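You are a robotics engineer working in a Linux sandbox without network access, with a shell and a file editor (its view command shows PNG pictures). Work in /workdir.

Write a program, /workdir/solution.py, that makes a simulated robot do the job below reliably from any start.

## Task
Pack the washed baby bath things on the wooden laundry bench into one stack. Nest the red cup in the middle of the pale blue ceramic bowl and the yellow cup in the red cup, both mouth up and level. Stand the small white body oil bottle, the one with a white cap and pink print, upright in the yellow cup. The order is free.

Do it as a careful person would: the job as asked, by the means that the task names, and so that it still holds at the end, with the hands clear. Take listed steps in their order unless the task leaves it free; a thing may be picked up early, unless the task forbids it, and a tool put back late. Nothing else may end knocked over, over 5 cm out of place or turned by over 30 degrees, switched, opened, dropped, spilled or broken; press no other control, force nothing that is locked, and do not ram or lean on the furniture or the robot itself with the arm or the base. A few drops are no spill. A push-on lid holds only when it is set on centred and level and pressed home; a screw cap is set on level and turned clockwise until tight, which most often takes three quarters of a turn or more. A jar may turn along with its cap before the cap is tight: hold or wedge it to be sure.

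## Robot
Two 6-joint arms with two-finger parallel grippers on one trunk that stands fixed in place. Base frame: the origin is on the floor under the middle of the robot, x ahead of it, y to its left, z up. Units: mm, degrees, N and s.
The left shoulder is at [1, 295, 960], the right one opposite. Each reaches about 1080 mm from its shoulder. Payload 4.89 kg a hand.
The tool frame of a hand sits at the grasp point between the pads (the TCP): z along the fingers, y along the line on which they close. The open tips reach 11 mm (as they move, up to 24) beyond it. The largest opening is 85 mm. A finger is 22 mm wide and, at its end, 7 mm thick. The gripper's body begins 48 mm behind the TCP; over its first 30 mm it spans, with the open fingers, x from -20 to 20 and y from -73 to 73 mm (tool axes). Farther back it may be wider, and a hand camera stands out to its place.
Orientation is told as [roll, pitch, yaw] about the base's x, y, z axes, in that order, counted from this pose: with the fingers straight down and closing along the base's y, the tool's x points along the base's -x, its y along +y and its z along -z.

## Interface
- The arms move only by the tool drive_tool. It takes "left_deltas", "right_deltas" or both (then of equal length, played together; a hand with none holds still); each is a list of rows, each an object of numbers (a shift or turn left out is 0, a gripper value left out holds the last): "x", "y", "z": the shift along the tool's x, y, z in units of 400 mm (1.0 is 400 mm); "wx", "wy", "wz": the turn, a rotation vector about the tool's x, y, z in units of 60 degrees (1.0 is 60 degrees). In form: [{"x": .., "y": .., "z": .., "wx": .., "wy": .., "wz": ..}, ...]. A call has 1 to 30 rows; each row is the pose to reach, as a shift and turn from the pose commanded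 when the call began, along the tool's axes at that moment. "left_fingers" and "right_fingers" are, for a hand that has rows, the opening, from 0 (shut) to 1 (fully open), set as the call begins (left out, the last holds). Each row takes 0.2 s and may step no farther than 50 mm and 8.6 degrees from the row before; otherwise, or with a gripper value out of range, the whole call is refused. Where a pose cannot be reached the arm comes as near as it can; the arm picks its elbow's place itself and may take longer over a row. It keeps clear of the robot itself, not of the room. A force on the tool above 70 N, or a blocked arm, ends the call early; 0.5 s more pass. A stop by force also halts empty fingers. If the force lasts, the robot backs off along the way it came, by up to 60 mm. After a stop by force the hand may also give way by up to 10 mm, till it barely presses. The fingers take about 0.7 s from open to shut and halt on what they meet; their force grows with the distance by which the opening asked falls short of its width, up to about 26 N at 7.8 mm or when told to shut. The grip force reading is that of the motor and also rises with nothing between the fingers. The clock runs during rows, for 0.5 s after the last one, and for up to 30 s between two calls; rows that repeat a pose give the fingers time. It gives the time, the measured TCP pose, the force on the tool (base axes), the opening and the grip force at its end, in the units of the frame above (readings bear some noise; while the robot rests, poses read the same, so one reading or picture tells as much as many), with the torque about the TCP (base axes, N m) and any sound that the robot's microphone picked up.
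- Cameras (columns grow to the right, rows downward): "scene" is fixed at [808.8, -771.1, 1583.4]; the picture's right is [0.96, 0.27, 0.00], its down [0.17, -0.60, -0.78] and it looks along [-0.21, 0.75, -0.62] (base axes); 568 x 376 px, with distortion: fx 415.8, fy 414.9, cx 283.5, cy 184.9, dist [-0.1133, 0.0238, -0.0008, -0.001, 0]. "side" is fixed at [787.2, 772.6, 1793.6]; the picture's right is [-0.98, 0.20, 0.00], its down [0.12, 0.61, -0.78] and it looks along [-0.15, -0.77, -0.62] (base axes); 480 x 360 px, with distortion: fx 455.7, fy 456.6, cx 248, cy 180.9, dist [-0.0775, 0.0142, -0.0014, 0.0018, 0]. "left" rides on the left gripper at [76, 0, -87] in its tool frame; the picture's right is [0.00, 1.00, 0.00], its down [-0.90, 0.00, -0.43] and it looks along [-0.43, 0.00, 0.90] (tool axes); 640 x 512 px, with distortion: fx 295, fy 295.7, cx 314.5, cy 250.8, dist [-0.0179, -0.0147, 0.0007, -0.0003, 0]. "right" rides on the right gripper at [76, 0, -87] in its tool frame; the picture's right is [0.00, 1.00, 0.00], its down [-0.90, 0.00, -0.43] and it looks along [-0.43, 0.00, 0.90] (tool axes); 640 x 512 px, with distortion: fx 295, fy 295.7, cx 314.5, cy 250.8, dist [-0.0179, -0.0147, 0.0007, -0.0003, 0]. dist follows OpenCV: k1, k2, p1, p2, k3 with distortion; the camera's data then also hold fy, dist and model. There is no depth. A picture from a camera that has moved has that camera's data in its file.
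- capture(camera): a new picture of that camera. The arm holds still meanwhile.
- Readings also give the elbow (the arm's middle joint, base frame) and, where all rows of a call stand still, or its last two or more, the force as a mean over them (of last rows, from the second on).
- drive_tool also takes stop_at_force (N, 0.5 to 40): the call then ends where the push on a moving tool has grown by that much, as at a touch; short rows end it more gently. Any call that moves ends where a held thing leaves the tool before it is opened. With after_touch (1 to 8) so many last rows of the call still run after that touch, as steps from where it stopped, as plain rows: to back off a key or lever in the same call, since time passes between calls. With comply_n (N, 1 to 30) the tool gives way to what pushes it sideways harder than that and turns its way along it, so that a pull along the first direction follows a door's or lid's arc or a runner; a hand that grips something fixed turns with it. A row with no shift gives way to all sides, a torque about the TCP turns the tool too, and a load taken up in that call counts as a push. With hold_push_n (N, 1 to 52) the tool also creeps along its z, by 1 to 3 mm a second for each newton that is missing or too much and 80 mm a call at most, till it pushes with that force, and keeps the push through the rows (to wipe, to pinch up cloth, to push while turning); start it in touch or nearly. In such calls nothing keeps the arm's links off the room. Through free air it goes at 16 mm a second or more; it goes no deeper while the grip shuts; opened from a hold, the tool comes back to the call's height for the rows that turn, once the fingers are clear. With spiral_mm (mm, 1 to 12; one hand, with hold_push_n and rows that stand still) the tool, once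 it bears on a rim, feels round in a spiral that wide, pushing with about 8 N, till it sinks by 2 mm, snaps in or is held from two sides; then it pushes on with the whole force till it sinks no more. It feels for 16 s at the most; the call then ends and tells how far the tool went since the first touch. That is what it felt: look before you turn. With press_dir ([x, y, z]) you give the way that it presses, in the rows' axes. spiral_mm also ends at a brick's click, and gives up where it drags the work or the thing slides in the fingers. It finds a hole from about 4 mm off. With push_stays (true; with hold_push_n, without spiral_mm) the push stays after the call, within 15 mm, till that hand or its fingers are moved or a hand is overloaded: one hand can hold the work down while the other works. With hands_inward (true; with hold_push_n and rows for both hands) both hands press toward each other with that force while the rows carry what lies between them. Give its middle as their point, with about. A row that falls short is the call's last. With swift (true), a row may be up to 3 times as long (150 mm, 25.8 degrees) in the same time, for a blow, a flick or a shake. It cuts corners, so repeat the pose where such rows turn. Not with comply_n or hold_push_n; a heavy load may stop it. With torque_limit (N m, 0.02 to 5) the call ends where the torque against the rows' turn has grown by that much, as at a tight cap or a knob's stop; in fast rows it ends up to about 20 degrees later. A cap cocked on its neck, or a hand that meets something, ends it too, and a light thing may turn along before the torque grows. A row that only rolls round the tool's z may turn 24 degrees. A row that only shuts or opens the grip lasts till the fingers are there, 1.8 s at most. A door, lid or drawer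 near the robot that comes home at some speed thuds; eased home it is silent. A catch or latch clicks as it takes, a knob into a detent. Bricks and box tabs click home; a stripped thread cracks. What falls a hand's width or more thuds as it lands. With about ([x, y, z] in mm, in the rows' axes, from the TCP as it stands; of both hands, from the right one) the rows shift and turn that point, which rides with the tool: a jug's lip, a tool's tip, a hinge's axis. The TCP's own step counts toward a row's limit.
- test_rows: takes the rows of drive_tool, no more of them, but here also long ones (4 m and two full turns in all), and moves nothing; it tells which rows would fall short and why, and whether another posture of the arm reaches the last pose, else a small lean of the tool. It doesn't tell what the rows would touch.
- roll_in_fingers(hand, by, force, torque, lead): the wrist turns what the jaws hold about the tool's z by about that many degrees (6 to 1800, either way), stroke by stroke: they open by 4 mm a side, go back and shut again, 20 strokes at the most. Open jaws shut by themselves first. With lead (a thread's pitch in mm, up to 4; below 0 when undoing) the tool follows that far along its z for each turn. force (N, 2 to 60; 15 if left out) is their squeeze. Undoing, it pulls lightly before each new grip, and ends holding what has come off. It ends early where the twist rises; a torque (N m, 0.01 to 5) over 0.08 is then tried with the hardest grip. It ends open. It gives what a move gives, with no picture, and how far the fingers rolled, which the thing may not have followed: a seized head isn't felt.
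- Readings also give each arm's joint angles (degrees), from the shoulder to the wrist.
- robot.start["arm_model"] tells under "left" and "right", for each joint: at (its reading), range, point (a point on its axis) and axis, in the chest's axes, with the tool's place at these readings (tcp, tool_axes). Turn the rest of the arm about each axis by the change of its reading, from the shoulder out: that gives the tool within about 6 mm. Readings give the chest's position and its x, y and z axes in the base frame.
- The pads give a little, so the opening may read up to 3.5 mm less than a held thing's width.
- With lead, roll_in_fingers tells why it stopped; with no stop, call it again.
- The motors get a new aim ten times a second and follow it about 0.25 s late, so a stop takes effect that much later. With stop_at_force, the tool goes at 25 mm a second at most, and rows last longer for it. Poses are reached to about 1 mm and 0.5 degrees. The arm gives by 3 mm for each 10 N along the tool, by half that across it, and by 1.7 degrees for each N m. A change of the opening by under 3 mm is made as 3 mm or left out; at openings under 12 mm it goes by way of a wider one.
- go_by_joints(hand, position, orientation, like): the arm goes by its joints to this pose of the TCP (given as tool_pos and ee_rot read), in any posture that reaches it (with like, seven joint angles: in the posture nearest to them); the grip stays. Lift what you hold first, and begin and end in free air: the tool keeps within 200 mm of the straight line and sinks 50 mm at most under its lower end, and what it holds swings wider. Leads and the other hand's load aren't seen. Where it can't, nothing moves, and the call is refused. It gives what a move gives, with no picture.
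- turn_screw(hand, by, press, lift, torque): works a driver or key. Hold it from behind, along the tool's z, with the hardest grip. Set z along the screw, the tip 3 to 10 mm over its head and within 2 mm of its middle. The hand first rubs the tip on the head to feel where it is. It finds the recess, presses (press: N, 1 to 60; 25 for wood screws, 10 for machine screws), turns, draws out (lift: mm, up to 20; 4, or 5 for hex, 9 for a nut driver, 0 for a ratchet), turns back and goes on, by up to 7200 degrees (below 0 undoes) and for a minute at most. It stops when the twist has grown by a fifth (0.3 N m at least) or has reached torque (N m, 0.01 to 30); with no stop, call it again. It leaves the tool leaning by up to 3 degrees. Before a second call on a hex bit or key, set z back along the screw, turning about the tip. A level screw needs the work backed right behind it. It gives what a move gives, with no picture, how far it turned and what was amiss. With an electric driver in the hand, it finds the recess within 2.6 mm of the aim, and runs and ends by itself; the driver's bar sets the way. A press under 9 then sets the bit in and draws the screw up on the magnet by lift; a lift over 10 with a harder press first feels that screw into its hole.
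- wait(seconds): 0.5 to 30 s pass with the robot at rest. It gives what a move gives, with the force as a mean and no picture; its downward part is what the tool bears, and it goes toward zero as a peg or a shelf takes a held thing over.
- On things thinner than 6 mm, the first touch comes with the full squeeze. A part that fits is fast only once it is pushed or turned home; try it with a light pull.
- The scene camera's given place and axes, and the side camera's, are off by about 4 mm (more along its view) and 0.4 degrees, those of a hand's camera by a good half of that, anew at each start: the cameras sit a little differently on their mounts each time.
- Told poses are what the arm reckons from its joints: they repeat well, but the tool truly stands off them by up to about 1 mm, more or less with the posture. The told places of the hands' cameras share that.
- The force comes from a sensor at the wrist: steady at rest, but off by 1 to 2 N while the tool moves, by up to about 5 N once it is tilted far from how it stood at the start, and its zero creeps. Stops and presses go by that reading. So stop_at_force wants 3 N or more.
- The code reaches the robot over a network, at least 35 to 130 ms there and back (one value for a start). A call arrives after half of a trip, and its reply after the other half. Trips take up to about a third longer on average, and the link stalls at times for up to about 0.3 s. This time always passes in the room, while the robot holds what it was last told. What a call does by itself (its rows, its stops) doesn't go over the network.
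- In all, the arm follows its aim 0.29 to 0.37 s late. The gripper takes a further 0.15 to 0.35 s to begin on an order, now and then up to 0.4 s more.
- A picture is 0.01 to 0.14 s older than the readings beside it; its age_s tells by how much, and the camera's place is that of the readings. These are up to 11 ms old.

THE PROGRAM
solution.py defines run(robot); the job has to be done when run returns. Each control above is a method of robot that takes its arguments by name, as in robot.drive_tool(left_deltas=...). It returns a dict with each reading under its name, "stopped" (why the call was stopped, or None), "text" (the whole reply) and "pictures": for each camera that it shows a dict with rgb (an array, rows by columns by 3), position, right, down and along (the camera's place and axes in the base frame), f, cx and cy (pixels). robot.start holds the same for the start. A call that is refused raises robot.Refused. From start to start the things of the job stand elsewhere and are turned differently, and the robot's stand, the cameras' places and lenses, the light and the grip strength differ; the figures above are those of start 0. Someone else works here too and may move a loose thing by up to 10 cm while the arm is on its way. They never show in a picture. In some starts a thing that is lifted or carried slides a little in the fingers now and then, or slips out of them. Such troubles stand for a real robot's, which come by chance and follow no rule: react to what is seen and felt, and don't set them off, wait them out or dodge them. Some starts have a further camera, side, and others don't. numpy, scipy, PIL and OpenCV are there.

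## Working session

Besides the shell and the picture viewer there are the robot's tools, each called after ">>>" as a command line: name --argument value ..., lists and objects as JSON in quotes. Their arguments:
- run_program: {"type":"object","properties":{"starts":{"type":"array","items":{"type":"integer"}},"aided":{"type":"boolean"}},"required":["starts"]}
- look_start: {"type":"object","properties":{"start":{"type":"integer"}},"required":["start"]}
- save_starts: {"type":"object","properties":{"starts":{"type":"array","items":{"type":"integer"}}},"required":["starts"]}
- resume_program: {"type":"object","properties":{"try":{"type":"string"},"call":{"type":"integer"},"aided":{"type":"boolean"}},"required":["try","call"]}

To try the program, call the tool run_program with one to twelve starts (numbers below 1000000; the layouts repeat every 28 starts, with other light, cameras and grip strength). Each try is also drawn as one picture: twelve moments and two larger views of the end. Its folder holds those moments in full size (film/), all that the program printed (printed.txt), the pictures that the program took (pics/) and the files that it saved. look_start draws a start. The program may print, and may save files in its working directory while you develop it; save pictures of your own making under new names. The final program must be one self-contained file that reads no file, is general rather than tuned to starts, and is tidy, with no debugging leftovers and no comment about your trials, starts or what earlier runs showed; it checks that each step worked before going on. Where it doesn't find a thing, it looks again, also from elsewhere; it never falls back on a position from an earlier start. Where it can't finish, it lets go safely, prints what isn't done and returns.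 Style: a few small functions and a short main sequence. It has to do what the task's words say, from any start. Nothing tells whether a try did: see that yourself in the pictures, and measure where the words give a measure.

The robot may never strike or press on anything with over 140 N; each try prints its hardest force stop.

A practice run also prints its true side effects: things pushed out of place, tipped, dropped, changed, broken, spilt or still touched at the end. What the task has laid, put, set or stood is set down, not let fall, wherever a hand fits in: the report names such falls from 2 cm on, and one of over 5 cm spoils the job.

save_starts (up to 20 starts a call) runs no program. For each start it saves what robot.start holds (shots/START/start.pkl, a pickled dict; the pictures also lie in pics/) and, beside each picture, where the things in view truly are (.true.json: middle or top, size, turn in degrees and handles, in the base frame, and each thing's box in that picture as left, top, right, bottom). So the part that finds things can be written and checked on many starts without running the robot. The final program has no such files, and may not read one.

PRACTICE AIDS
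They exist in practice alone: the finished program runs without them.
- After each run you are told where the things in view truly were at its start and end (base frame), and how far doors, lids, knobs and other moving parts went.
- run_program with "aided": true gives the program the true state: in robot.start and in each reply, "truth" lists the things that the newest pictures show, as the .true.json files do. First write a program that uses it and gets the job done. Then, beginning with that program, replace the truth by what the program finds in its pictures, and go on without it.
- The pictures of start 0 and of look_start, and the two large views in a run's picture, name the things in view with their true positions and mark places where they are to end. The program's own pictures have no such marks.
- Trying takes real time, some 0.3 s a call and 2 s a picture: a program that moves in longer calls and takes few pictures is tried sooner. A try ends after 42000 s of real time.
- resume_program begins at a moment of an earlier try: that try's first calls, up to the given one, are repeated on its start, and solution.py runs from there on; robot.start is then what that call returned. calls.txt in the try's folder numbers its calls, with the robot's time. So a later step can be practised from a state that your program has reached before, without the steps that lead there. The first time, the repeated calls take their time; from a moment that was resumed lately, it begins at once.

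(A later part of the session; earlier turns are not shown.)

>>> run_program --starts '[1,29]' --aided true

```text
start 1: the program ran to its end; ended at 85 s after 57 calls; force stops 0; side effects: none; picture: runs/004_start1/film.png
truly, at the start (base frame, mm): stacking cup middle [804.0, -56.0, 923.0], turned 90.0 degrees; rinse bowl middle [668.0, 24.0, 930.0], turned 154.0 degrees; stacking cup middle [640.0, -308.0, 923.0], turned 156.0 degrees; travel bottle middle [604.0, -117.0, 952.0], turned -106.0 degrees; yellow cup top [640.0, -308.0, 904.0], turned 156.0 degrees; travel bottle cap middle [604.0, -117.0, 999.0], turned -106.0 degrees; rechargeable battery middle [760.0, -415.0, 911.0], turned -90.0 degrees; rechargeable battery middle [760.0, -360.0, 911.0], turned -90.0 degrees; battery tray middle [760.0, -360.0, 906.0], turned -90.0 degrees; alkaline battery middle [760.0, -305.0, 911.0], turned -90.0 degrees; leather shoe middle [694.0, 272.0, 949.0], turned 2.0 degrees; battery tester button middle [786.0, -182.0, 921.0], slid to -0.0 (shut 0.0, open 3.0); battery tester middle [802.0, -200.0, 915.0], turned -90.0 degrees; detector battery lid middle [927.0, -375.0, 935.0], turned to -0.0 degrees (shut 0.0, open 105.0); detector test button middle [915.0, -328.0, 923.0], slid to -0.0 (shut 0.0, open 3.0)
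truly, at the end (base frame, mm): stacking cup middle [673.0, 28.0, 927.0], turned 108.0 degrees; rinse bowl middle [671.0, 27.0, 930.0], turned 153.0 degrees; stacking cup middle [673.0, 28.0, 931.0], turned 146.0 degrees; travel bottle middle [673.0, 29.0, 964.0], turned -106.0 degrees; yellow cup top [673.0, 28.0, 912.0], turned 146.0 degrees; travel bottle cap middle [673.0, 29.0, 1011.0], turned -106.0 degrees; leather shoe middle [694.0, 272.0, 949.0], turned 2.0 degrees; battery tester button middle [786.0, -182.0, 921.0], slid to -0.0 (shut 0.0, open 3.0); leather shoe middle [801.0, 262.0, 949.0], turned 2.0 degrees; battery charger switch middle [899.0, -94.0, 912.0], slid to 0.0 (shut 0.0, open 12.0); battery tester middle [802.0, -200.0, 915.0], turned -90.0 degrees; tester slot spring middle [776.0, -230.0, 926.0], slid to -0.0 (shut 0.0, open 4.0); polishing brush middle [980.0, 176.0, 1050.0], turned to -0.0 degrees (shut 0.0, open 360.0); battery charger middle [972.0, -100.0, 918.0], turned -90.0 degrees; alkaline battery middle [760.0, -305.0, 911.0], turned -90.0 degrees; shoe polisher switch middle [904.0, 346.0, 1000.0], slid to 0.0 (shut 0.0, open 12.0)
truly, parts that move: battery tester button slides from 0 (shut) to 3 (open) mm: -0 at the start, -0 to -0 on the way, -0 at the end; detector battery lid turns from 0 (shut) to 105 (open) degrees: -0 at the start, -0 to -0 on the way, -0 at the end; detector test button slides from 0 (shut) to 3 (open) mm: -0 at the start, -0 to -0 on the way, -0 at the end; polishing brush turns from 0 (shut) to 360 (open) degrees: -0 at the start, -0 to -0 on the way, -0 at the end; battery charger switch slides from 0 (shut) to 12 (open) mm: 0 at the start, 0 to 0 on the way, 0 at the end; charger left slot spring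 slides from 0 (shut) to 4 (open) mm: -0 at the start, -0 to -0 on the way, -0 at the end; tester slot spring slides from 0 (shut) to 4 (open) mm: -0 at the start, -0 to -0 on the way, -0 at the end; charger right slot spring slides from 0 (shut) to 4 (open) mm: -0 at the start, -0 to -0 on the way, -0 at the end
, 953.0]), 'bowl': ([671.0, 27.0, 930.0], 0, [900.0, 961.0]), 'bottle': ([604.0, -117.0, 952.0], 0, [900.0, 1005.0])}
move right [ 600.1 -117.7  978.9] -> [600.0, -117.2, 978.9] [-0.2, -29.9, 10.1] F [0.2, -0.5, 1.8] open 65.5 0.0 t 67.9 None []
grip 24 [600.0, -117.2, 979.0] F [0.4, -0.3, 1.5] open 30.0 17.2 None
    gripbot {'red': ([673.0, 28.0, 927.0], 0, [904.0, 949.0]), 'yellow': ([673.0, 28.0, 931.0], 0, [908.0, 953.0]), 'bowl': ([671.0, 27.0, 930.0], 0, [900.0, 961.0]), 'bottle': ([604.0, -116.0, 953.0], 0, [900.0, 1005.0])}
move right [ 600.1 -117.7 1058.9] -> [599.8, -117.8, 1058.7] [-0.2, -29.9, 10.1] F [0.5, -0.8, 0.1] open 30.0 17.6 t 72.0 None []
    liftbot {'red': ([673.0, 28.0, 927.0], 0, [904.0, 949.0]), 'yellow': ([673.0, 28.0, 931.0], 0, [908.0, 953.0]), 'bowl': ([671.0, 27.0, 930.0], 0, [900.0, 961.0]), 'bottle': ([604.0, -117.0, 1032.0], 0, [980.0, 1085.0])}
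move right [ 668.8   27.2 1058.7] -> [668.4, 27.2, 1058.6] [-0.2, -29.9, 10.1] F [-0.1, -0.3, 0.3] open 30.0 17.3 t 74.2 None []
    overbot {'red': ([673.0, 28.0, 927.0], 0, [904.0, 949.0]), 'yellow': ([673.0, 28.0, 931.0], 0, [908.0, 953.0]), 'bowl': ([671.0, 27.0, 930.0], 0, [900.0, 961.0]), 'bottle': ([672.0, 28.0, 1032.0], 0, [979.0, 1085.0])}
move right [ 668.8   27.2 1008.7] -> [669.5, 27.1, 1008.8] [0.3, -30.1, 9.8] F [0.3, -0.4, 0.9] open 30.0 17.3 t 77.2 None []
move right [668.8  27.2 983.7] -> [669.3, 27.4, 991.0] [-0.1, -30.1, 10.0] F [0.1, 0.3, 2.3] open 30.0 17.1 t 80.4 stopped in row 13 (right hand): the force on the tool changed by as much as was asked; the commanded pose now lies on the row's line, as far along as the tool got []
    downbot {'red': ([673.0, 28.0, 927.0], 0, [904.0, 949.0]), 'yellow': ([673.0, 28.0, 931.0], 0, [908.0, 953.0]), 'bowl': ([671.0, 27.0, 930.0], 0, [900.0, 961.0]), 'bottle': ([673.0, 29.0, 964.0], 0, [912.0, 1017.0])}
grip 60 [669.3, 27.4, 991.0] F [0.2, 0.0, 1.0] open 59.9 0.0 None
move right [ 669.3   27.4 1111. ] -> [668.6, 27.8, 1110.6] [-0.1, -30.1, 10.0] F [-0.1, -0.2, 0.2] open 59.9 0.0 t 84.9 None []
    end {'red': ([673.0, 28.0, 927.0], 0, [904.0, 949.0]), 'yellow': ([673.0, 28.0, 931.0], 0, [908.0, 953.0]), 'bowl': ([671.0, 27.0, 930.0], 0, [900.0, 961.0]), 'bottle': ([673.0, 29.0, 964.0], 0, [912.0, 1017.0])}
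    end {'red': ([673.0, 28.0, 927.0], 0, [904.0, 949.0]), 'yellow': ([673.0, 28.0, 931.0], 0, [908.0, 953.0]), 'bowl': ([671.0, 27.0, 930.0], 0, [900.0, 961.0]), 'bottle': ([673.0, 29.0, 964.0], 0, [912.0, 1017.0])}

start 29: the program did not end by itself; ended at 27587 s after 25465 calls; force stops 0; side effects: yellow cup tipped; picture: runs/004_start29/film.png
truly, at the start (base frame, mm): stacking cup middle [804.0, -56.0, 923.0], turned 90.0 degrees; rinse bowl middle [668.0, 24.0, 930.0], turned 154.0 degrees; stacking cup middle [640.0, -308.0, 923.0], turned 156.0 degrees; travel bottle middle [604.0, -117.0, 952.0], turned -106.0 degrees; yellow cup top [640.0, -308.0, 904.0], turned 156.0 degrees; travel bottle cap middle [604.0, -117.0, 999.0], turned -106.0 degrees; rechargeable battery middle [760.0, -415.0, 911.0], turned -90.0 degrees; rechargeable battery middle [760.0, -360.0, 911.0], turned -90.0 degrees; battery tray middle [760.0, -360.0, 906.0], turned -90.0 degrees; alkaline battery middle [760.0, -305.0, 911.0], turned -90.0 degrees; tester slot spring middle [776.0, -230.0, 926.0], slid to -0.0 (shut 0.0, open 4.0)
truly, at the end (base frame, mm): stacking cup middle [670.0, 27.0, 927.0], turned 90.0 degrees; rinse bowl middle [668.0, 24.0, 930.0], turned 154.0 degrees; stacking cup middle [619.0, -384.0, 928.0], turned -180.0 degrees; travel bottle middle [604.0, -117.0, 952.0], turned -106.0 degrees; yellow cup top [619.0, -365.0, 927.0], turned -180.0 degrees; leather shoe middle [694.0, 272.0, 949.0], turned 2.0 degrees; leather shoe middle [801.0, 262.0, 949.0], turned 2.0 degrees; shoe polisher switch middle [904.0, 346.0, 1000.0], slid to 0.0 (shut 0.0, open 12.0); shoe polisher middle [955.0, 230.0, 1000.0], turned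 -90.0 degrees; polishing brush middle [980.0, 176.0, 1050.0], turned to -0.0 degrees (shut 0.0, open 360.0); bench unit top drawer middle [824.0, 420.0, 680.0], slid to 0.0 (shut 0.0, open 420.0); shoe dryer middle [920.0, 630.0, 1047.0], turned -90.0 degrees
truly, parts that move: tester slot spring slides from 0 (shut) to 4 (open) mm: -0 at the start, -0 to -0 on the way, -0 at the end; polishing brush turns from 0 (shut) to 360 (open) degrees: -0 at the start, -0 to -0 on the way, -0 at the end; battery tester button slides from 0 (shut) to 3 (open) mm: -0 at the start, -0 to -0 on the way, -0 at the end; shoe polisher switch slides from 0 (shut) to 12 (open) mm: 0 at the start, 0 to 0 on the way, 0 at the end; battery charger switch slides from 0 (shut) to 12 (open) mm: 0 at the start, 0 to 0 on the way, 0 at the end; charger left slot spring slides from 0 (shut) to 4 (open) mm: -0 at the start, -0 to -0 on the way, -0 at the end; charger right slot spring slides from 0 (shut) to 4 (open) mm: -0 at the start, -0 to -0 on the way, -0 at the end; detector test button slides from 0 (shut) to 3 (open) mm: -0 at the start, -0 to -0 on the way, -0 at the end
.2 None []
move right [ 741.2  512.9 1122.9] -> [639.1, 370.6, 1059.9] [22.6, -15.4, -3.1] F [0.3, 2.7, -0.9] open 49.2 0.1 t 27567.3 None []
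move right [ 741.2  512.9 1122.9] -> [639.0, 370.6, 1059.9] [22.6, -15.4, -3.1] F [0.5, 3.0, -0.5] open 49.2 0.1 t 27568.4 None []
move right [ 741.2  512.9 1122.9] -> [638.6, 371.2, 1059.4] [22.5, -15.4, -3.1] F [0.3, 2.7, -0.6] open 49.2 0.1 t 27569.5 None []
move right [ 741.2  512.9 1122.9] -> [638.6, 371.2, 1059.5] [22.5, -15.4, -3.1] F [0.4, 2.8, -0.6] open 49.2 0.1 t 27570.5 None []
move right [ 741.2  512.9 1122.9] -> [638.6, 371.2, 1059.5] [22.5, -15.4, -3.1] F [0.4, 2.8, -0.3] open 49.2 0.1 t 27571.6 None []
move right [ 741.2  512.9 1122.9] -> [638.6, 371.2, 1059.5] [22.5, -15.4, -3.1] F [0.4, 2.8, -0.6] open 49.2 0.0 t 27572.7 None []
move right [ 741.2  512.9 1122.9] -> [638.6, 371.2, 1059.5] [22.5, -15.4, -3.1] F [0.3, 2.8, -0.5] open 49.2 0.1 t 27573.8 None []
move right [ 741.2  512.9 1122.9] -> [638.6, 371.2, 1059.5] [22.5, -15.4, -3.1] F [0.2, 2.8, -0.3] open 49.2 0.1 t 27574.8 None []
move right [ 741.2  512.9 1122.9] -> [638.6, 371.2, 1059.5] [22.5, -15.4, -3.1] F [0.3, 2.9, -0.5] open 49.2 0.1 t 27575.9 None []
move right [ 741.2  512.9 1122.9] -> [638.6, 371.2, 1059.5] [22.5, -15.4, -3.1] F [0.3, 2.8, -0.7] open 49.2 0.1 t 27577.0 None []
move right [ 741.2  512.9 1122.9] -> [638.6, 371.2, 1059.5] [22.5, -15.4, -3.1] F [0.3, 3.0, -0.6] open 49.2 0.1 t 27578.1 None []
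move right [ 741.2  512.9 1122.9] -> [638.6, 371.2, 1059.5] [22.5, -15.4, -3.1] F [0.1, 2.9, -0.5] open 49.2 0.0 t 27579.2 None []
move right [ 741.2  512.9 1122.9] -> [638.6, 371.2, 1059.5] [22.5, -15.4, -3.1] F [0.3, 2.7, -0.3] open 49.2 0.0 t 27580.2 None []
move right [ 741.2  512.9 1122.9] -> [638.4, 371.3, 1061.0] [22.6, -15.4, -3.1] F [0.4, 3.4, -0.8] open 49.2 0.1 t 27581.3 None []
move right [ 741.2  512.9 1122.9] -> [638.5, 371.3, 1060.9] [22.6, -15.4, -3.1] F [0.4, 3.4, -0.9] open 49.2 0.1 t 27582.4 None []
move right [ 741.2  512.9 1122.9] -> [638.5, 371.3, 1060.9] [22.6, -15.4, -3.1] F [0.3, 3.2, -0.9] open 49.2 0.0 t 27583.5 None []
move right [ 741.2  512.9 1122.9] -> [638.5, 371.3, 1060.9] [22.6, -15.4, -3.1] F [0.2, 3.1, -0.8] open 49.2 0.1 t 27584.6 None []
move right [ 741.2  512.9 1122.9] -> [638.5, 371.3, 1060.9] [22.6, -15.4, -3.1] F [0.3, 3.2, -0.9] open 49.2 0.1 t 27585.7 None []
move right [ 741.2  512.9 1122.9] -> [638.5, 371.3, 1060.9] [22.6, -15.4, -3.1] F [0.3, 3.2, -0.8] open 49.2 0.0 t 27586.7 None []
```

```bash
cd /workdir; head -60 runs/004_start29/printed.txt | cut -c1-330 | sed 's/the force on the tool.*//; s/, .bottle.: .*//' ; echo; head -52 runs/004_start1/printed.txt | cut -c1-330 | sed 's/the force on the tool.*//; s/, .bottle.: .*//' | grep -v pre; du -sh runs/*
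```

```text
move right [ 500 -450 1200] -> [499.8, -450.2, 1199.6] [-0.1, 0.0, 0.0] F [0.5, -0.1, -0.4] open 85.2 0.0 t 1.3 None []
move left [ 650  100 1120] -> [650.4, 100.2, 1120.1] [0.0, -20.0, -20.2] F [1.0, -0.2, 0.2] open 85.2 0.0 t 4.4 None []
move left [ 797.1  -53.5 1020.2] -> [797.5, -53.0, 1019.9] [0.1, -19.8, -20.1] F [1.0, 0.2, -0.1] open 34.8 0.0 t 6.9 None []
    prered {'red': ([747.0, -80.0, 923.0], 0, [900.0, 945.0]), 'yellow': ([640.0, -308.0, 923.0], 0, [900.0, 945.0]), 'bowl': ([668.0, 24.0, 930.0], 0, [900.0, 961.0])
move left [ 740.1  -77.5 1020.2] -> [739.7, -77.7, 1020.0] [-0.2, -20.2, -19.5] F [1.4, 0.1, -0.2] open 34.8 0.0 t 8.4 None []
    prered {'red': ([712.0, -94.0, 923.0], 0, [900.0, 945.0]), 'yellow': ([640.0, -308.0, 923.0], 0, [900.0, 945.0]), 'bowl': ([668.0, 24.0, 930.0], 0, [900.0, 961.0])
move left [705.1 -91.5 950.2] -> [711.4, -89.1, 963.4] [0.2, -19.8, -20.2] F [0.6, -0.4, 2.0] open 34.8 0.6 t 12.1 stopped in row 3 (left hand): 
grip 59 [711.5, -89.0, 963.1] F [1.3, -0.1, -0.3] open 60.0 0.1 None
    gripred {'red': ([712.0, -89.0, 925.0], 0, [902.0, 948.0]), 'yellow': ([640.0, -308.0, 923.0], 0, [900.0, 945.0]), 'bowl': ([668.0, 24.0, 930.0], 0, [900.0, 961.0])
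move left [ 705.1  -91.5 1030.2] -> [704.6, -91.2, 1030.3] [-0.1, -20.1, -20.1] F [1.7, -0.2, -0.9] open 60.0 0.0 t 15.9 None []
    liftred {'red': ([705.0, -91.0, 992.0], 0, [969.0, 1015.0]), 'yellow': ([640.0, -308.0, 923.0], 0, [900.0, 945.0]), 'bowl': ([668.0, 24.0, 930.0], 0, [900.0, 961.0])
move left [ 667.6   23.8 1041.3] -> [667.4, 23.5, 1041.1] [-0.1, -20.2, -20.1] F [1.1, -0.7, -0.1] open 60.0 0.2 t 17.9 None []
    overred {'red': ([668.0, 23.0, 1003.0], 0, [980.0, 1026.0]), 'yellow': ([640.0, -308.0, 923.0], 0, [900.0, 945.0]), 'bowl': ([668.0, 24.0, 930.0], 0, [900.0, 961.0])
move left [667.4  24.5 993.1] -> [667.3, 24.4, 992.6] [-0.1, -20.1, -19.6] F [1.4, -0.7, 0.6] open 60.0 0.1 t 20.7 None []
move left [667.4  24.5 962.1] -> [667.5, 24.4, 963.7] [0.2, -19.8, -20.2] F [1.1, -0.2, 3.1] open 60.8 0.1 t 24.8 None []
    downred {'red': ([668.0, 24.0, 927.0], 0, [904.0, 949.0]), 'yellow': ([640.0, -308.0, 923.0], 0, [900.0, 945.0]), 'bowl': ([668.0, 24.0, 930.0], 0, [900.0, 961.0])
grip 35 [666.9, 23.6, 966.7] F [-0.4, -2.4, 7.8] open 36.4 2.0 None
    relred {'red': ([670.0, 27.0, 927.0], 0, [904.0, 950.0]), 'yellow': ([640.0, -308.0, 923.0], 0, [900.0, 945.0]), 'bowl': ([668.0, 24.0, 930.0], 0, [900.0, 961.0])
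move left [ 666.9   23.6 1086.7] -> [668.0, 23.4, 1082.9] [0.5, -19.7, -20.3] F [1.1, -0.3, -0.5] open 35.2 0.0 t 29.5 None []
    upred {'red': ([670.0, 27.0, 927.0], 0, [904.0, 949.0]), 'yellow': ([640.0, -308.0, 923.0], 0, [900.0, 945.0]), 'bowl': ([668.0, 24.0, 930.0], 0, [900.0, 961.0])
move left [ 520  400 1150] -> [518.5, 398.6, 1150.5] [0.0, 0.0, 0.4] F [0.5, -0.7, -0.5] open 35.2 0.0 t 33.4 None []
move right [ 640. -308. 1020.] -> [640.2, -308.3, 1019.9] [0.0, -0.2, 0.0] F [0.0, -0.5, 0.4] open 25.2 0.0 t 36.1 None []
    preyellow {'red': ([670.0, 27.0, 927.0], 0, [904.0, 949.0]), 'yellow': ([640.0, -308.0, 923.0], 0, [900.0, 945.0]), 'bowl': ([668.0, 24.0, 930.0], 0, [900.0, 961.0])
move right [ 640. -308. 1020.] -> [639.7, -307.5, 1019.9] [0.0, -0.2, 0.0] F [-0.4, -0.3, -0.2] open 25.2 0.4 t 37.2 None []
    preyellow {'red': ([670.0, 27.0, 927.0], 0, [904.0, 949.0]), 'yellow': ([640.0, -308.0, 923.0], 0, [900.0, 945.0]), 'bowl': ([668.0, 24.0, 930.0], 0, [900.0, 961.0])
move right [ 640. -308.  950.] -> [639.9, -307.8, 951.3] [-0.2, 0.2, 0.0] F [1.0, -0.4, 2.2] open 24.8 0.1 t 41.0 None []
grip 49 [639.7, -308.0, 950.7] F [0.3, -0.3, 1.6] open 48.4 0.1 None
    gripyellow {'red': ([670.0, 27.0, 927.0], 0, [904.0, 949.0]), 'yellow': ([641.0, -308.0, 923.0], 0, [900.0, 945.0]), 'bowl': ([668.0, 24.0, 930.0], 0, [900.0, 961.0])
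move right [ 640. -308. 1030.] -> [640.0, -308.0, 1029.7] [-0.3, -0.1, 0.0] F [0.1, -0.3, -0.8] open 49.2 0.0 t 46.3 None []
    liftyellow {'red': ([670.0, 27.0, 927.0], 0, [904.0, 949.0]), 'yellow': ([619.0, -383.0, 928.0], 85, [896.0, 961.0]), 'bowl': ([668.0, 24.0, 930.0], 0, [900.0, 961.0])
move right [ 691.   102.  1113.7] -> [690.2, 101.9, 1113.9] [0.0, 0.1, 0.0] F [-0.5, -0.7, -0.3] open 49.2 0.0 t 50.2 None []
    overyellow {'red': ([670.0, 27.0, 927.0], 0, [904.0, 949.0]), 'yellow': ([619.0, -384.0, 928.0], 85, [896.0, 961.0]), 'bowl': ([668.0, 24.0, 930.0], 0, [900.0, 961.0])
move right [ 741.2  512.9 1153.9] -> [690.9, 113.8, 1114.7] [0.2, -0.2, 0.0] F [0.5, -0.4, -0.2] open 49.2 0.0 t 51.4 None []
move right [ 741.2  512.9 1122.9] -> [690.3, 117.9, 1114.7] [0.5, -0.6, 0.0] F [0.3, -0.6, 0.2] open 49.2 0.2 t 52.9 None []
move right [ 741.2  512.9 1122.9] -> [689.6, 122.1, 1112.7] [0.6, -0.7, 0.0] F [0.0, -0.4, 0.1] open 49.2 0.0 t 54.4 None []
move right [ 741.2  512.9 1122.9] -> [689.3, 127.0, 1112.4] [0.9, -1.2, 0.0] F [-0.4, -0.5, 0.2] open 49.2 0.0 t 55.9 None []
move right [ 741.2  512.9 1122.9] -> [688.5, 131.7, 1111.4] [1.1, -1.4, 0.0] F [0.2, -0.2, -0.2] open 49.2 0.1 t 57.3 None []
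move right [ 741.2  512.9 1122.9] -> [687.6, 136.2, 1110.3] [1.3, -1.7, 0.0] F [0.3, 0.3, -0.5] open 49.2 0.0 t 58.8 None []
move right [ 741.2  512.9 1122.9] -> [686.6, 140.2, 1109.6] [1.5, -1.9, 0.0] F [-0.1, -0.3, 0.3] open 49.2 0.0 t 60.3 None []
move right [ 741.2  512.9 1122.9] -> [685.9, 144.8, 1108.5] [1.8, -2.4, -0.1] F [0.2, -0.5, -0.2] open 49.2 0.1 t 61.8 None []
move right [ 741.2  512.9 1122.9] -> [685.3, 148.1, 1107.6] [1.9, -2.5, -0.1] F [-0.4, -0.5, -0.4] open 49.2 0.1 t 63.1 None []
move right [ 741.2  512.9 1122.9] -> [684.6, 151.1, 1106.4] [2.0, -2.6, -0.1] F [0.3, 0.2, 0.0] open 49.2 0.1 t 64.3 None []
move right [ 741.2  512.9 1122.9] -> [684.6, 153.5, 1106.7] [2.1, -2.9, -0.1] F [0.3, -0.4, -0.1] open 49.2 0.0 t 65.6 None []
move right [ 741.2  512.9 1122.9] -> [684.3, 156.8, 1105.8] [2.3, -3.1, -0.1] F [-0.2, -0.5, -0.4] open 49.2 0.1 t 66.9 None []
move right [ 741.2  512.9 1122.9] -> [683.2, 159.9, 1105.5] [2.6, -3.2, -0.1] F [0.4, -0.3, 0.0] open 49.2 0.0 t 68.2 None []
move right [ 741.2  512.9 1122.9] -> [682.9, 162.2, 1104.5] [2.7, -3.3, -0.1] F [-0.1, -0.1, 0.0] open 49.2 0.0 t 69.5 None []
move right [ 741.2  512.9 1122.9] -> [682.1, 165.1, 1104.3] [2.9, -3.5, -0.1] F [0.6, -0.7, -0.2] open 49.2 0.1 t 70.8 None []
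move right [ 741.2  512.9 1122.9] -> [681.5, 168.2, 1103.8] [3.1, -3.7, -0.1] F [0.4, -0.6, -0.5] open 49.2 0.1 t 72.0 None []
move right [ 741.2  512.9 1122.9] -> [681.1, 170.5, 1102.8] [3.2, -3.8, -0.1] F [0.2, -0.2, 0.2] open 49.2 0.0 t 73.3 None []
move right [ 741.2  512.9 1122.9] -> [681.0, 173.9, 1102.4] [3.4, -4.2, -0.2] F [0.5, -0.2, 0.0] open 49.2 0.0 t 74.6 None []
move right [ 741.2  512.9 1122.9] -> [680.7, 175.9, 1102.7] [3.5, -4.3, -0.2] F [0.0, -0.4, -0.3] open 49.2 0.1 t 75.9 None []
move right [ 741.2  512.9 1122.9] -> [680.1, 179.3, 1100.9] [3.7, -4.5, -0.2] F [-0.2, -0.6, -0.3] open 49.2 0.0 t 77.2 None []
move right [ 741.2  512.9 1122.9] -> [679.5, 181.4, 1100.7] [3.8, -4.6, -0.2] F [-0.1, -0.3, -0.1] open 49.2 0.1 t 78.5 None []
move right [ 741.2  512.9 1122.9] -> [679.0, 184.1, 1099.6] [3.9, -4.8, -0.2] F [-0.2, -0.5, 0.2] open 49.2 0.1 t 79.7 None []
move right [ 741.2  512.9 1122.9] -> [678.0, 187.1, 1099.2] [4.3, -4.9, -0.2] F [-0.4, -0.5, -0.3] open 49.2 0.0 t 81.0 None []
move right [ 741.2  512.9 1122.9] -> [678.1, 189.3, 1099.0] [4.5, -5.1, -0.2] F [0.1, -0.4, 0.0] open 49.2 0.1 t 82.3 None []
move right [ 741.2  512.9 1122.9] -> [677.5, 192.5, 1098.0] [4.6, -5.3, -0.3] F [-0.1, -0.4, 0.0] open 49.2 0.1 t 83.6 None []
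move right [ 741.2  512.9 1122.9] -> [676.9, 195.5, 1098.0] [4.8, -5.5, -0.3] F [-0.3, 0.3, -0.6] open 49.2 0.1 t 84.9 None []
move right [ 741.2  512.9 1122.9] -> [676.2, 197.7, 1096.7] [4.9, -5.6, -0.3] F [0.1, -0.2, -0.4] open 49.2 0.1 t 86.2 None []
move right [ 741.2  512.9 1122.9] -> [676.2, 199.9, 1096.7] [5.1, -5.9, -0.3] F [0.0, -0.2, -0.2] open 49.2 0.1 t 87.4 None []

move right [ 500 -450 1200] -> [499.4, -450.1, 1199.9] [0.0, -0.1, 0.0] F [0.4, -0.5, 0.2] open 85.1 0.0 t 1.6 None []
move left [ 650  100 1120] -> [649.8, 100.7, 1120.2] [-0.2, -20.1, -19.9] F [0.6, -0.3, -0.7] open 85.1 0.1 t 3.9 None []
move left [ 799.   -54.2 1014.6] -> [798.2, -54.8, 1013.6] [0.2, -19.9, -20.0] F [1.1, 0.0, -0.2] open 85.1 0.1 t 6.5 None []
move left [ 799.   -54.2 1014.6] -> [799.4, -54.1, 1014.5] [0.1, -19.9, -20.0] F [0.6, 0.1, -0.3] open 85.1 0.0 t 7.8 None []
move left [799.  -54.2 944.6] -> [799.5, -54.1, 945.5] [0.1, -19.9, -20.0] F [1.3, 0.2, -0.6] open 85.1 0.0 t 11.5 None []
grip 65 [799.4, -53.9, 945.8] F [1.0, -1.0, 2.6] open 70.8 17.6 None
move left [ 799.   -54.2 1024.6] -> [798.9, -54.8, 1023.7] [0.1, -20.0, -20.0] F [0.4, -0.3, -1.1] open 70.8 18.4 t 16.4 None []
    liftred {'red': ([804.0, -56.0, 1001.0], 1, [978.0, 1024.0]), 'yellow': ([640.0, -308.0, 923.0], 0, [900.0, 945.0]), 'bowl': ([668.0, 24.0, 930.0], 0, [900.0, 961.0])
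move left [ 662.9   25.2 1025.7] -> [663.7, 25.7, 1026.0] [0.1, -19.9, -20.0] F [0.9, 0.5, -0.8] open 70.0 16.8 t 18.6 None []
    overred {'red': ([669.0, 26.0, 1005.0], 5, [979.0, 1030.0]), 'yellow': ([640.0, -308.0, 923.0], 0, [900.0, 945.0]), 'bowl': ([668.0, 24.0, 930.0], 0, [900.0, 961.0])
move left [662.7  23.7 979. ] -> [662.5, 24.2, 979.4] [0.1, -19.9, -20.0] F [1.3, -0.1, -0.9] open 70.0 16.5 t 21.4 None []
move left [662.7  23.7 948. ] -> [662.5, 23.3, 950.2] [0.0, -20.1, -20.0] F [1.6, -0.1, 0.8] open 70.0 16.6 t 25.6 stopped in row 17 (left hand): 
    downred {'red': ([668.0, 23.0, 929.0], 4, [903.0, 955.0]), 'yellow': ([640.0, -308.0, 923.0], 0, [900.0, 945.0]), 'bowl': ([668.0, 24.0, 930.0], 0, [900.0, 961.0])
grip 81 [662.5, 23.3, 949.8] F [0.9, -0.2, -0.7] open 78.4 0.1 None
    relred {'red': ([666.0, 22.0, 927.0], 0, [904.0, 950.0]), 'yellow': ([640.0, -308.0, 923.0], 0, [900.0, 945.0]), 'bowl': ([666.0, 22.0, 930.0], 0, [900.0, 961.0])
move left [ 662.5   23.3 1069.8] -> [663.1, 23.4, 1070.5] [0.0, -20.1, -20.0] F [0.6, -0.6, -0.5] open 80.9 0.0 t 29.8 None []
move left [ 520  400 1150] -> [519.3, 398.9, 1150.2] [0.1, 0.0, -0.1] F [0.8, -1.4, 0.1] open 80.9 0.1 t 33.6 None []
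move right [ 640.  -308.  1023.4] -> [640.4, -307.3, 1023.6] [0.0, 0.1, 0.0] F [0.0, -0.7, 1.0] open 85.1 0.1 t 36.3 None []
move right [ 640.  -308.  1023.4] -> [640.1, -308.6, 1023.3] [0.0, 0.0, 0.0] F [0.0, -0.6, 0.3] open 85.1 0.1 t 37.5 None []
move right [ 640.  -308.   953.4] -> [639.8, -308.4, 953.7] [0.0, 0.0, 0.0] F [0.4, -0.2, 0.4] open 85.1 0.1 t 41.3 None []
grip 55 [639.8, -308.4, 953.9] F [0.4, -0.6, 0.5] open 63.6 24.6 None
    gripyellow {'red': ([673.0, 28.0, 927.0], 0, [904.0, 949.0]), 'yellow': ([640.0, -307.0, 923.0], 0, [900.0, 945.0]), 'bowl': ([671.0, 27.0, 930.0], 0, [900.0, 961.0])
move right [ 640.  -308.  1033.4] -> [639.9, -307.3, 1032.8] [0.0, 0.0, 0.0] F [-0.3, -0.6, -0.1] open 62.7 22.2 t 45.4 None []
    liftyellow {'red': ([673.0, 28.0, 927.0], 0, [904.0, 949.0]), 'yellow': ([640.0, -306.0, 1002.0], 0, [979.0, 1024.0]), 'bowl': ([671.0, 27.0, 930.0], 0, [900.0, 961.0])
move right [ 672.9   26.7 1033.8] -> [673.0, 26.5, 1034.2] [0.0, 0.1, 0.0] F [0.4, -1.0, 0.5] open 61.6 18.6 t 48.9 None []
    overyellow {'red': ([673.0, 28.0, 927.0], 0, [904.0, 949.0]), 'yellow': ([672.0, 28.0, 1003.0], 0, [980.0, 1026.0]), 'bowl': ([671.0, 27.0, 930.0], 0, [900.0, 961.0])
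move right [674.   26.5 990.2] -> [674.0, 26.1, 990.3] [0.0, 0.0, 0.0] F [0.5, -0.1, 0.7] open 61.6 19.4 t 51.6 None []
move right [674.   26.5 959.2] -> [674.7, 26.1, 968.1] [0.0, 0.0, 0.0] F [0.5, -0.3, 1.4] open 61.6 19.3 t 55.1 stopped in row 15 (right hand): 
    downyellow {'red': ([673.0, 28.0, 927.0], 0, [904.0, 949.0]), 'yellow': ([674.0, 28.0, 937.0], 0, [914.0, 960.0]), 'bowl': ([671.0, 27.0, 930.0], 0, [900.0, 961.0])
grip 71 [674.7, 26.1, 968.1] F [0.8, -0.4, 0.7] open 71.1 0.1 None
    relyellow {'red': ([673.0, 28.0, 927.0], 0, [904.0, 949.0]), 'yellow': ([673.0, 28.0, 931.0], 0, [908.0, 953.0]), 'bowl': ([671.0, 27.0, 930.0], 0, [900.0, 961.0])
move right [ 674.7   26.1 1088.1] -> [674.1, 26.3, 1088.1] [0.1, -0.2, 0.0] F [0.6, -0.2, -0.3] open 71.7 0.1 t 59.5 None []
    upyellow {'red': ([673.0, 28.0, 927.0], 0, [904.0, 949.0]), 'yellow': ([673.0, 28.0, 931.0], 0, [908.0, 953.0]), 'bowl': ([671.0, 27.0, 930.0], 0, [900.0, 961.0])
move right [ 600.1 -117.7 1078.9] -> [600.1, -118.1, 1079.0] [0.0, -30.3, 10.0] F [0.4, 0.2, 1.0] open 65.5 0.0 t 61.7 None []
move right [ 600.1 -117.7 1078.9] -> [600.2, -117.9, 1079.0] [0.2, -29.7, 9.9] F [0.6, -0.2, 0.9] open 65.5 0.1 t 62.9 None []
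move right [ 600.1 -117.7  978.9] -> [600.0, -117.2, 978.9] [-0.2, -29.9, 10.1] F [0.2, -0.5, 1.8] open 65.5 0.0 t 67.9 None []
grip 24 [600.0, -117.2, 979.0] F [0.4, -0.3, 1.5] open 30.0 17.2 None
    gripbot {'red': ([673.0, 28.0, 927.0], 0, [904.0, 949.0]), 'yellow': ([673.0, 28.0, 931.0], 0, [908.0, 953.0]), 'bowl': ([671.0, 27.0, 930.0], 0, [900.0, 961.0])
move right [ 600.1 -117.7 1058.9] -> [599.8, -117.8, 1058.7] [-0.2, -29.9, 10.1] F [0.5, -0.8, 0.1] open 30.0 17.6 t 72.0 None []
    liftbot {'red': ([673.0, 28.0, 927.0], 0, [904.0, 949.0]), 'yellow': ([673.0, 28.0, 931.0], 0, [908.0, 953.0]), 'bowl': ([671.0, 27.0, 930.0], 0, [900.0, 961.0])
move right [ 668.8   27.2 1058.7] -> [668.4, 27.2, 1058.6] [-0.2, -29.9, 10.1] F [-0.1, -0.3, 0.3] open 30.0 17.3 t 74.2 None []
    overbot {'red': ([673.0, 28.0, 927.0], 0, [904.0, 949.0]), 'yellow': ([673.0, 28.0, 931.0], 0, [908.0, 953.0]), 'bowl': ([671.0, 27.0, 930.0], 0, [900.0, 961.0])
move right [ 668.8   27.2 1008.7] -> [669.5, 27.1, 1008.8] [0.3, -30.1, 9.8] F [0.3, -0.4, 0.9] open 30.0 17.3 t 77.2 None []
move right [668.8  27.2 983.7] -> [669.3, 27.4, 991.0] [-0.1, -30.1, 10.0] F [0.1, 0.3, 2.3] open 30.0 17.1 t 80.4 stopped in row 13 (right hand): 
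25M	runs/003_start0
40M	runs/004_start1
29M	runs/004_start29
```

```bash
cd /workdir; rm -rf runs/004_start29/printed.txt runs/004_start29/calls.txt; cat > dev/lib0.py <<'E'
import numpy as np, cv2, pickle
from scipy.spatial.transform import Rotation as Rot
R0=np.diag([-1.,1,-1])
def ori(az,tilt,spin=0):
    return Rot.from_euler('z',az,degrees=True).as_matrix()@Rot.from_euler('y',-tilt,degrees=True).as_matrix()@Rot.from_euler('z',spin,degrees=True).as_matrix()@R0
def ext(w): return 11+np.sqrt(56.8**2-(37.1-(85-w)/2)**2)-43
def stretch(h,p,R):
    s=1 if h=='left' else -1; B=np.array([60,420*s,960.]); W=p-242*R[:,2]-B
    phi=np.arctan2(W[1],W[0])+s*np.arcsin(134/np.hypot(*W[:2])); n=np.array([-np.sin(phi),np.cos(phi),0])
    a=np.cross(R[:,2],n); a/=np.linalg.norm(a); V=W-100*a+s*134*n
    return np.linalg.norm(V),np.degrees(phi)
def things(L):
    T={}
    for t in L.get('truth') or []:
        n=t['name']
        if n=='stacking cup': n='red' if t['size'][0]>70 else 'yellow'
        T[{'rinse bowl':'bowl','travel bottle':'bottle'}.get(n,n)]=t
    return T
class Bot:
    def __init__(s,robot): s.r=robot; s.last=robot.start; s.n=0; s.calls=0; s.T=things(robot.start); s.prev={}
    def call(s,name,**a):
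        s.calls+=1
        if s.calls>300: raise RuntimeError('budget')
        L=getattr(s.r,name)(**a); s.T.update(things(L))
        if name!='capture': s.last=L
        for k in('red','yellow','bowl','bottle'):
            if k in s.T:
                v=s.T[k]['centre']+[s.T[k]['tilt']]
                if k in s.prev and np.abs(np.subtract(v,s.prev[k])).max()>1: print('         *',k,v,name)
                s.prev[k]=v
        return L
    def pose(s,h): return np.array(s.last[h+'_tool_pos'],float),Rot.from_euler('xyz',s.last[h+'_ee_rot'],degrees=True).as_matrix()@R0
    def move(s,h,p,R=None,fingers=None,step=30,hold=1,tag='',**kw):
        for _ in range(2):
            p0,Ra=s.pose(h); R=Ra if R is None else R
            d=Ra.T@(np.array(p,float)-p0); w=Rot.from_matrix(Ra.T@R).as_rotvec(degrees=True)
            n=max(1,int(np.ceil(max(np.linalg.norm(d)/step,np.linalg.norm(w)/7))))
            f=[(i+1)/n for i in range(n)]+[1]*hold
            rows=[dict(zip(('x','y','z','wx','wy','wz'),map(float,np.r_[d*a/400,w*a/60]))) for a in f[:30]]
            a={h+'_deltas':rows}
            if fingers is not None: a[h+'_fingers']=fingers/85
            L=s.call('drive_tool',**a,**kw)
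            print(tag,h,L[h+'_tool_pos'],'miss',round(float(np.linalg.norm(p-s.pose(h)[0])),1),'F',L[h+'_force'],'open',L[h+'_opening'],L[h+'_finger_force'],'t',L['t'],(L['stopped'] or '')[:150],[k+str(L[k]) for k in L if 'sound' in k or 'heard' in k])
            if n<=30 or L['stopped']: return L
        return L
    def grip(s,h,o,n=6):
        L=s.call('drive_tool',**{h+'_deltas':[{}]*n,h+'_fingers':o/85})
        print('grip',o,L[h+'_tool_pos'],'F',L[h+'_force'],'open',L[h+'_opening'],L[h+'_finger_force'],L['stopped']); return L
    def snap(s,c,tag=''):
        L=s.call('capture',camera=c); p=L['pictures'][c]
        pickle.dump(dict(pic=p,state={k:v for k,v in s.last.items() if k!='pictures'},truth=dict(s.T)),open(f'snap{s.n:02d}_{c}_{tag}.pkl','wb')); s.n+=1
        return L
E
cat dev/lib0.py > solution.py; cat >> solution.py <<'E'
def run(robot):
    b=Bot(robot); T=b.T
    C=lambda k: np.array(T[k]['centre'])
    park=lambda h: b.move(h,np.array([430,480*(1 if h=='left' else -1),1200.]),ori(0,0),tag='park')
    def choose(k,z,up,tmin):
        for tilt in range(tmin,61,5):
            best=None
            for h in('left','right'):
                p=np.r_[C(k)[:2],z]; az=stretch(h,p,ori(0,tilt))[1]; R=ori(az,tilt)
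                m=max(stretch(h,p+[0,0,up],R)[0],stretch(h,np.r_[C('bowl')[:2],z+up],R)[0])
                if m<806 and (best is None or m<best[0]): best=(m,h,R,tilt)
            if best: return best[1:]
    def job(k,w,top,dest,foot):
        cup=k!='bottle'
        c=choose(k,top+10,90,0 if cup else 25)
        if c is None: print('no reach'); return True
        h,R,tilt=c; print('==',k,h,tilt)
        G=lambda: np.r_[C(k)[:2],top]-R[:,2]*(ext(w) if cup else 8)
        b.move(h,np.r_[C('bowl')[0]-40,C('bowl')[1]*.5,1120],R,fingers=85 if cup else 65,tag='via')
        b.move(h,G()+[0,0,80 if cup else 75]-R[:,2]*15,R,tag='pre'); b.snap(h,'pre'+k)
        for i in range(4):
            was=C(k); b.move(h,G()+[0,0,45]-R[:,2]*(0 if cup else 30),R,hold=3,tag='pre2')
            if np.linalg.norm(was-C(k))<2: break
        b.snap(h,'near'+k)
        g=G(); b.move(h,g,R,stop_at_force=6,tag='down'); b.grip(h,w-9); b.snap(h,'grip'+k)
        off=g-np.r_[C(k)[:2],900]
        for i,p in enumerate([g+[0,0,80],np.r_[C(dest)[:2],980]+off]):
            L=b.move(h,p,R,tag='carry',step=20)
            if L['stopped'] or L[h+'_opening']<w-7:
                print(L['text']); b.call('wait',seconds=2); b.snap(h,'lost'+k); b.snap('scene','lost'+k); print('LOST',T[k])
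                b.move(h,b.pose(h)[0]+[-60,0,50],R,fingers=85); park(h); return T[k]['tilt']>10
            print('      inhand',k,np.round(b.pose(h)[0]-C(k),0),T[k]['tilt'])
        b.snap(h,'over'+k); b.snap('scene','over'+k)
        off=b.pose(h)[0]-C(k)+[0,0,23 if cup else 52]
        b.move(h,np.r_[C(dest)[:2],foot+20]+off,R,stop_at_force=4,tag='lower')
        b.move(h,np.r_[C(dest)[:2],foot-3]+off,R,step=2,stop_at_force=4,tag='set')
        b.grip(h,w+4 if cup else 55); b.move(h,b.pose(h)[0]+[0,0,70],R,tag='up'); b.snap(h,'up'+k); park(h)
        return True
    park('left'); park('right')
    for a in[('red',73,935,'bowl',904),('yellow',63,935,'red',908),('bottle',32,968,'yellow',912)]:
        for i in range(2):
            if job(*a): break
E
```

```text
(no output)
```

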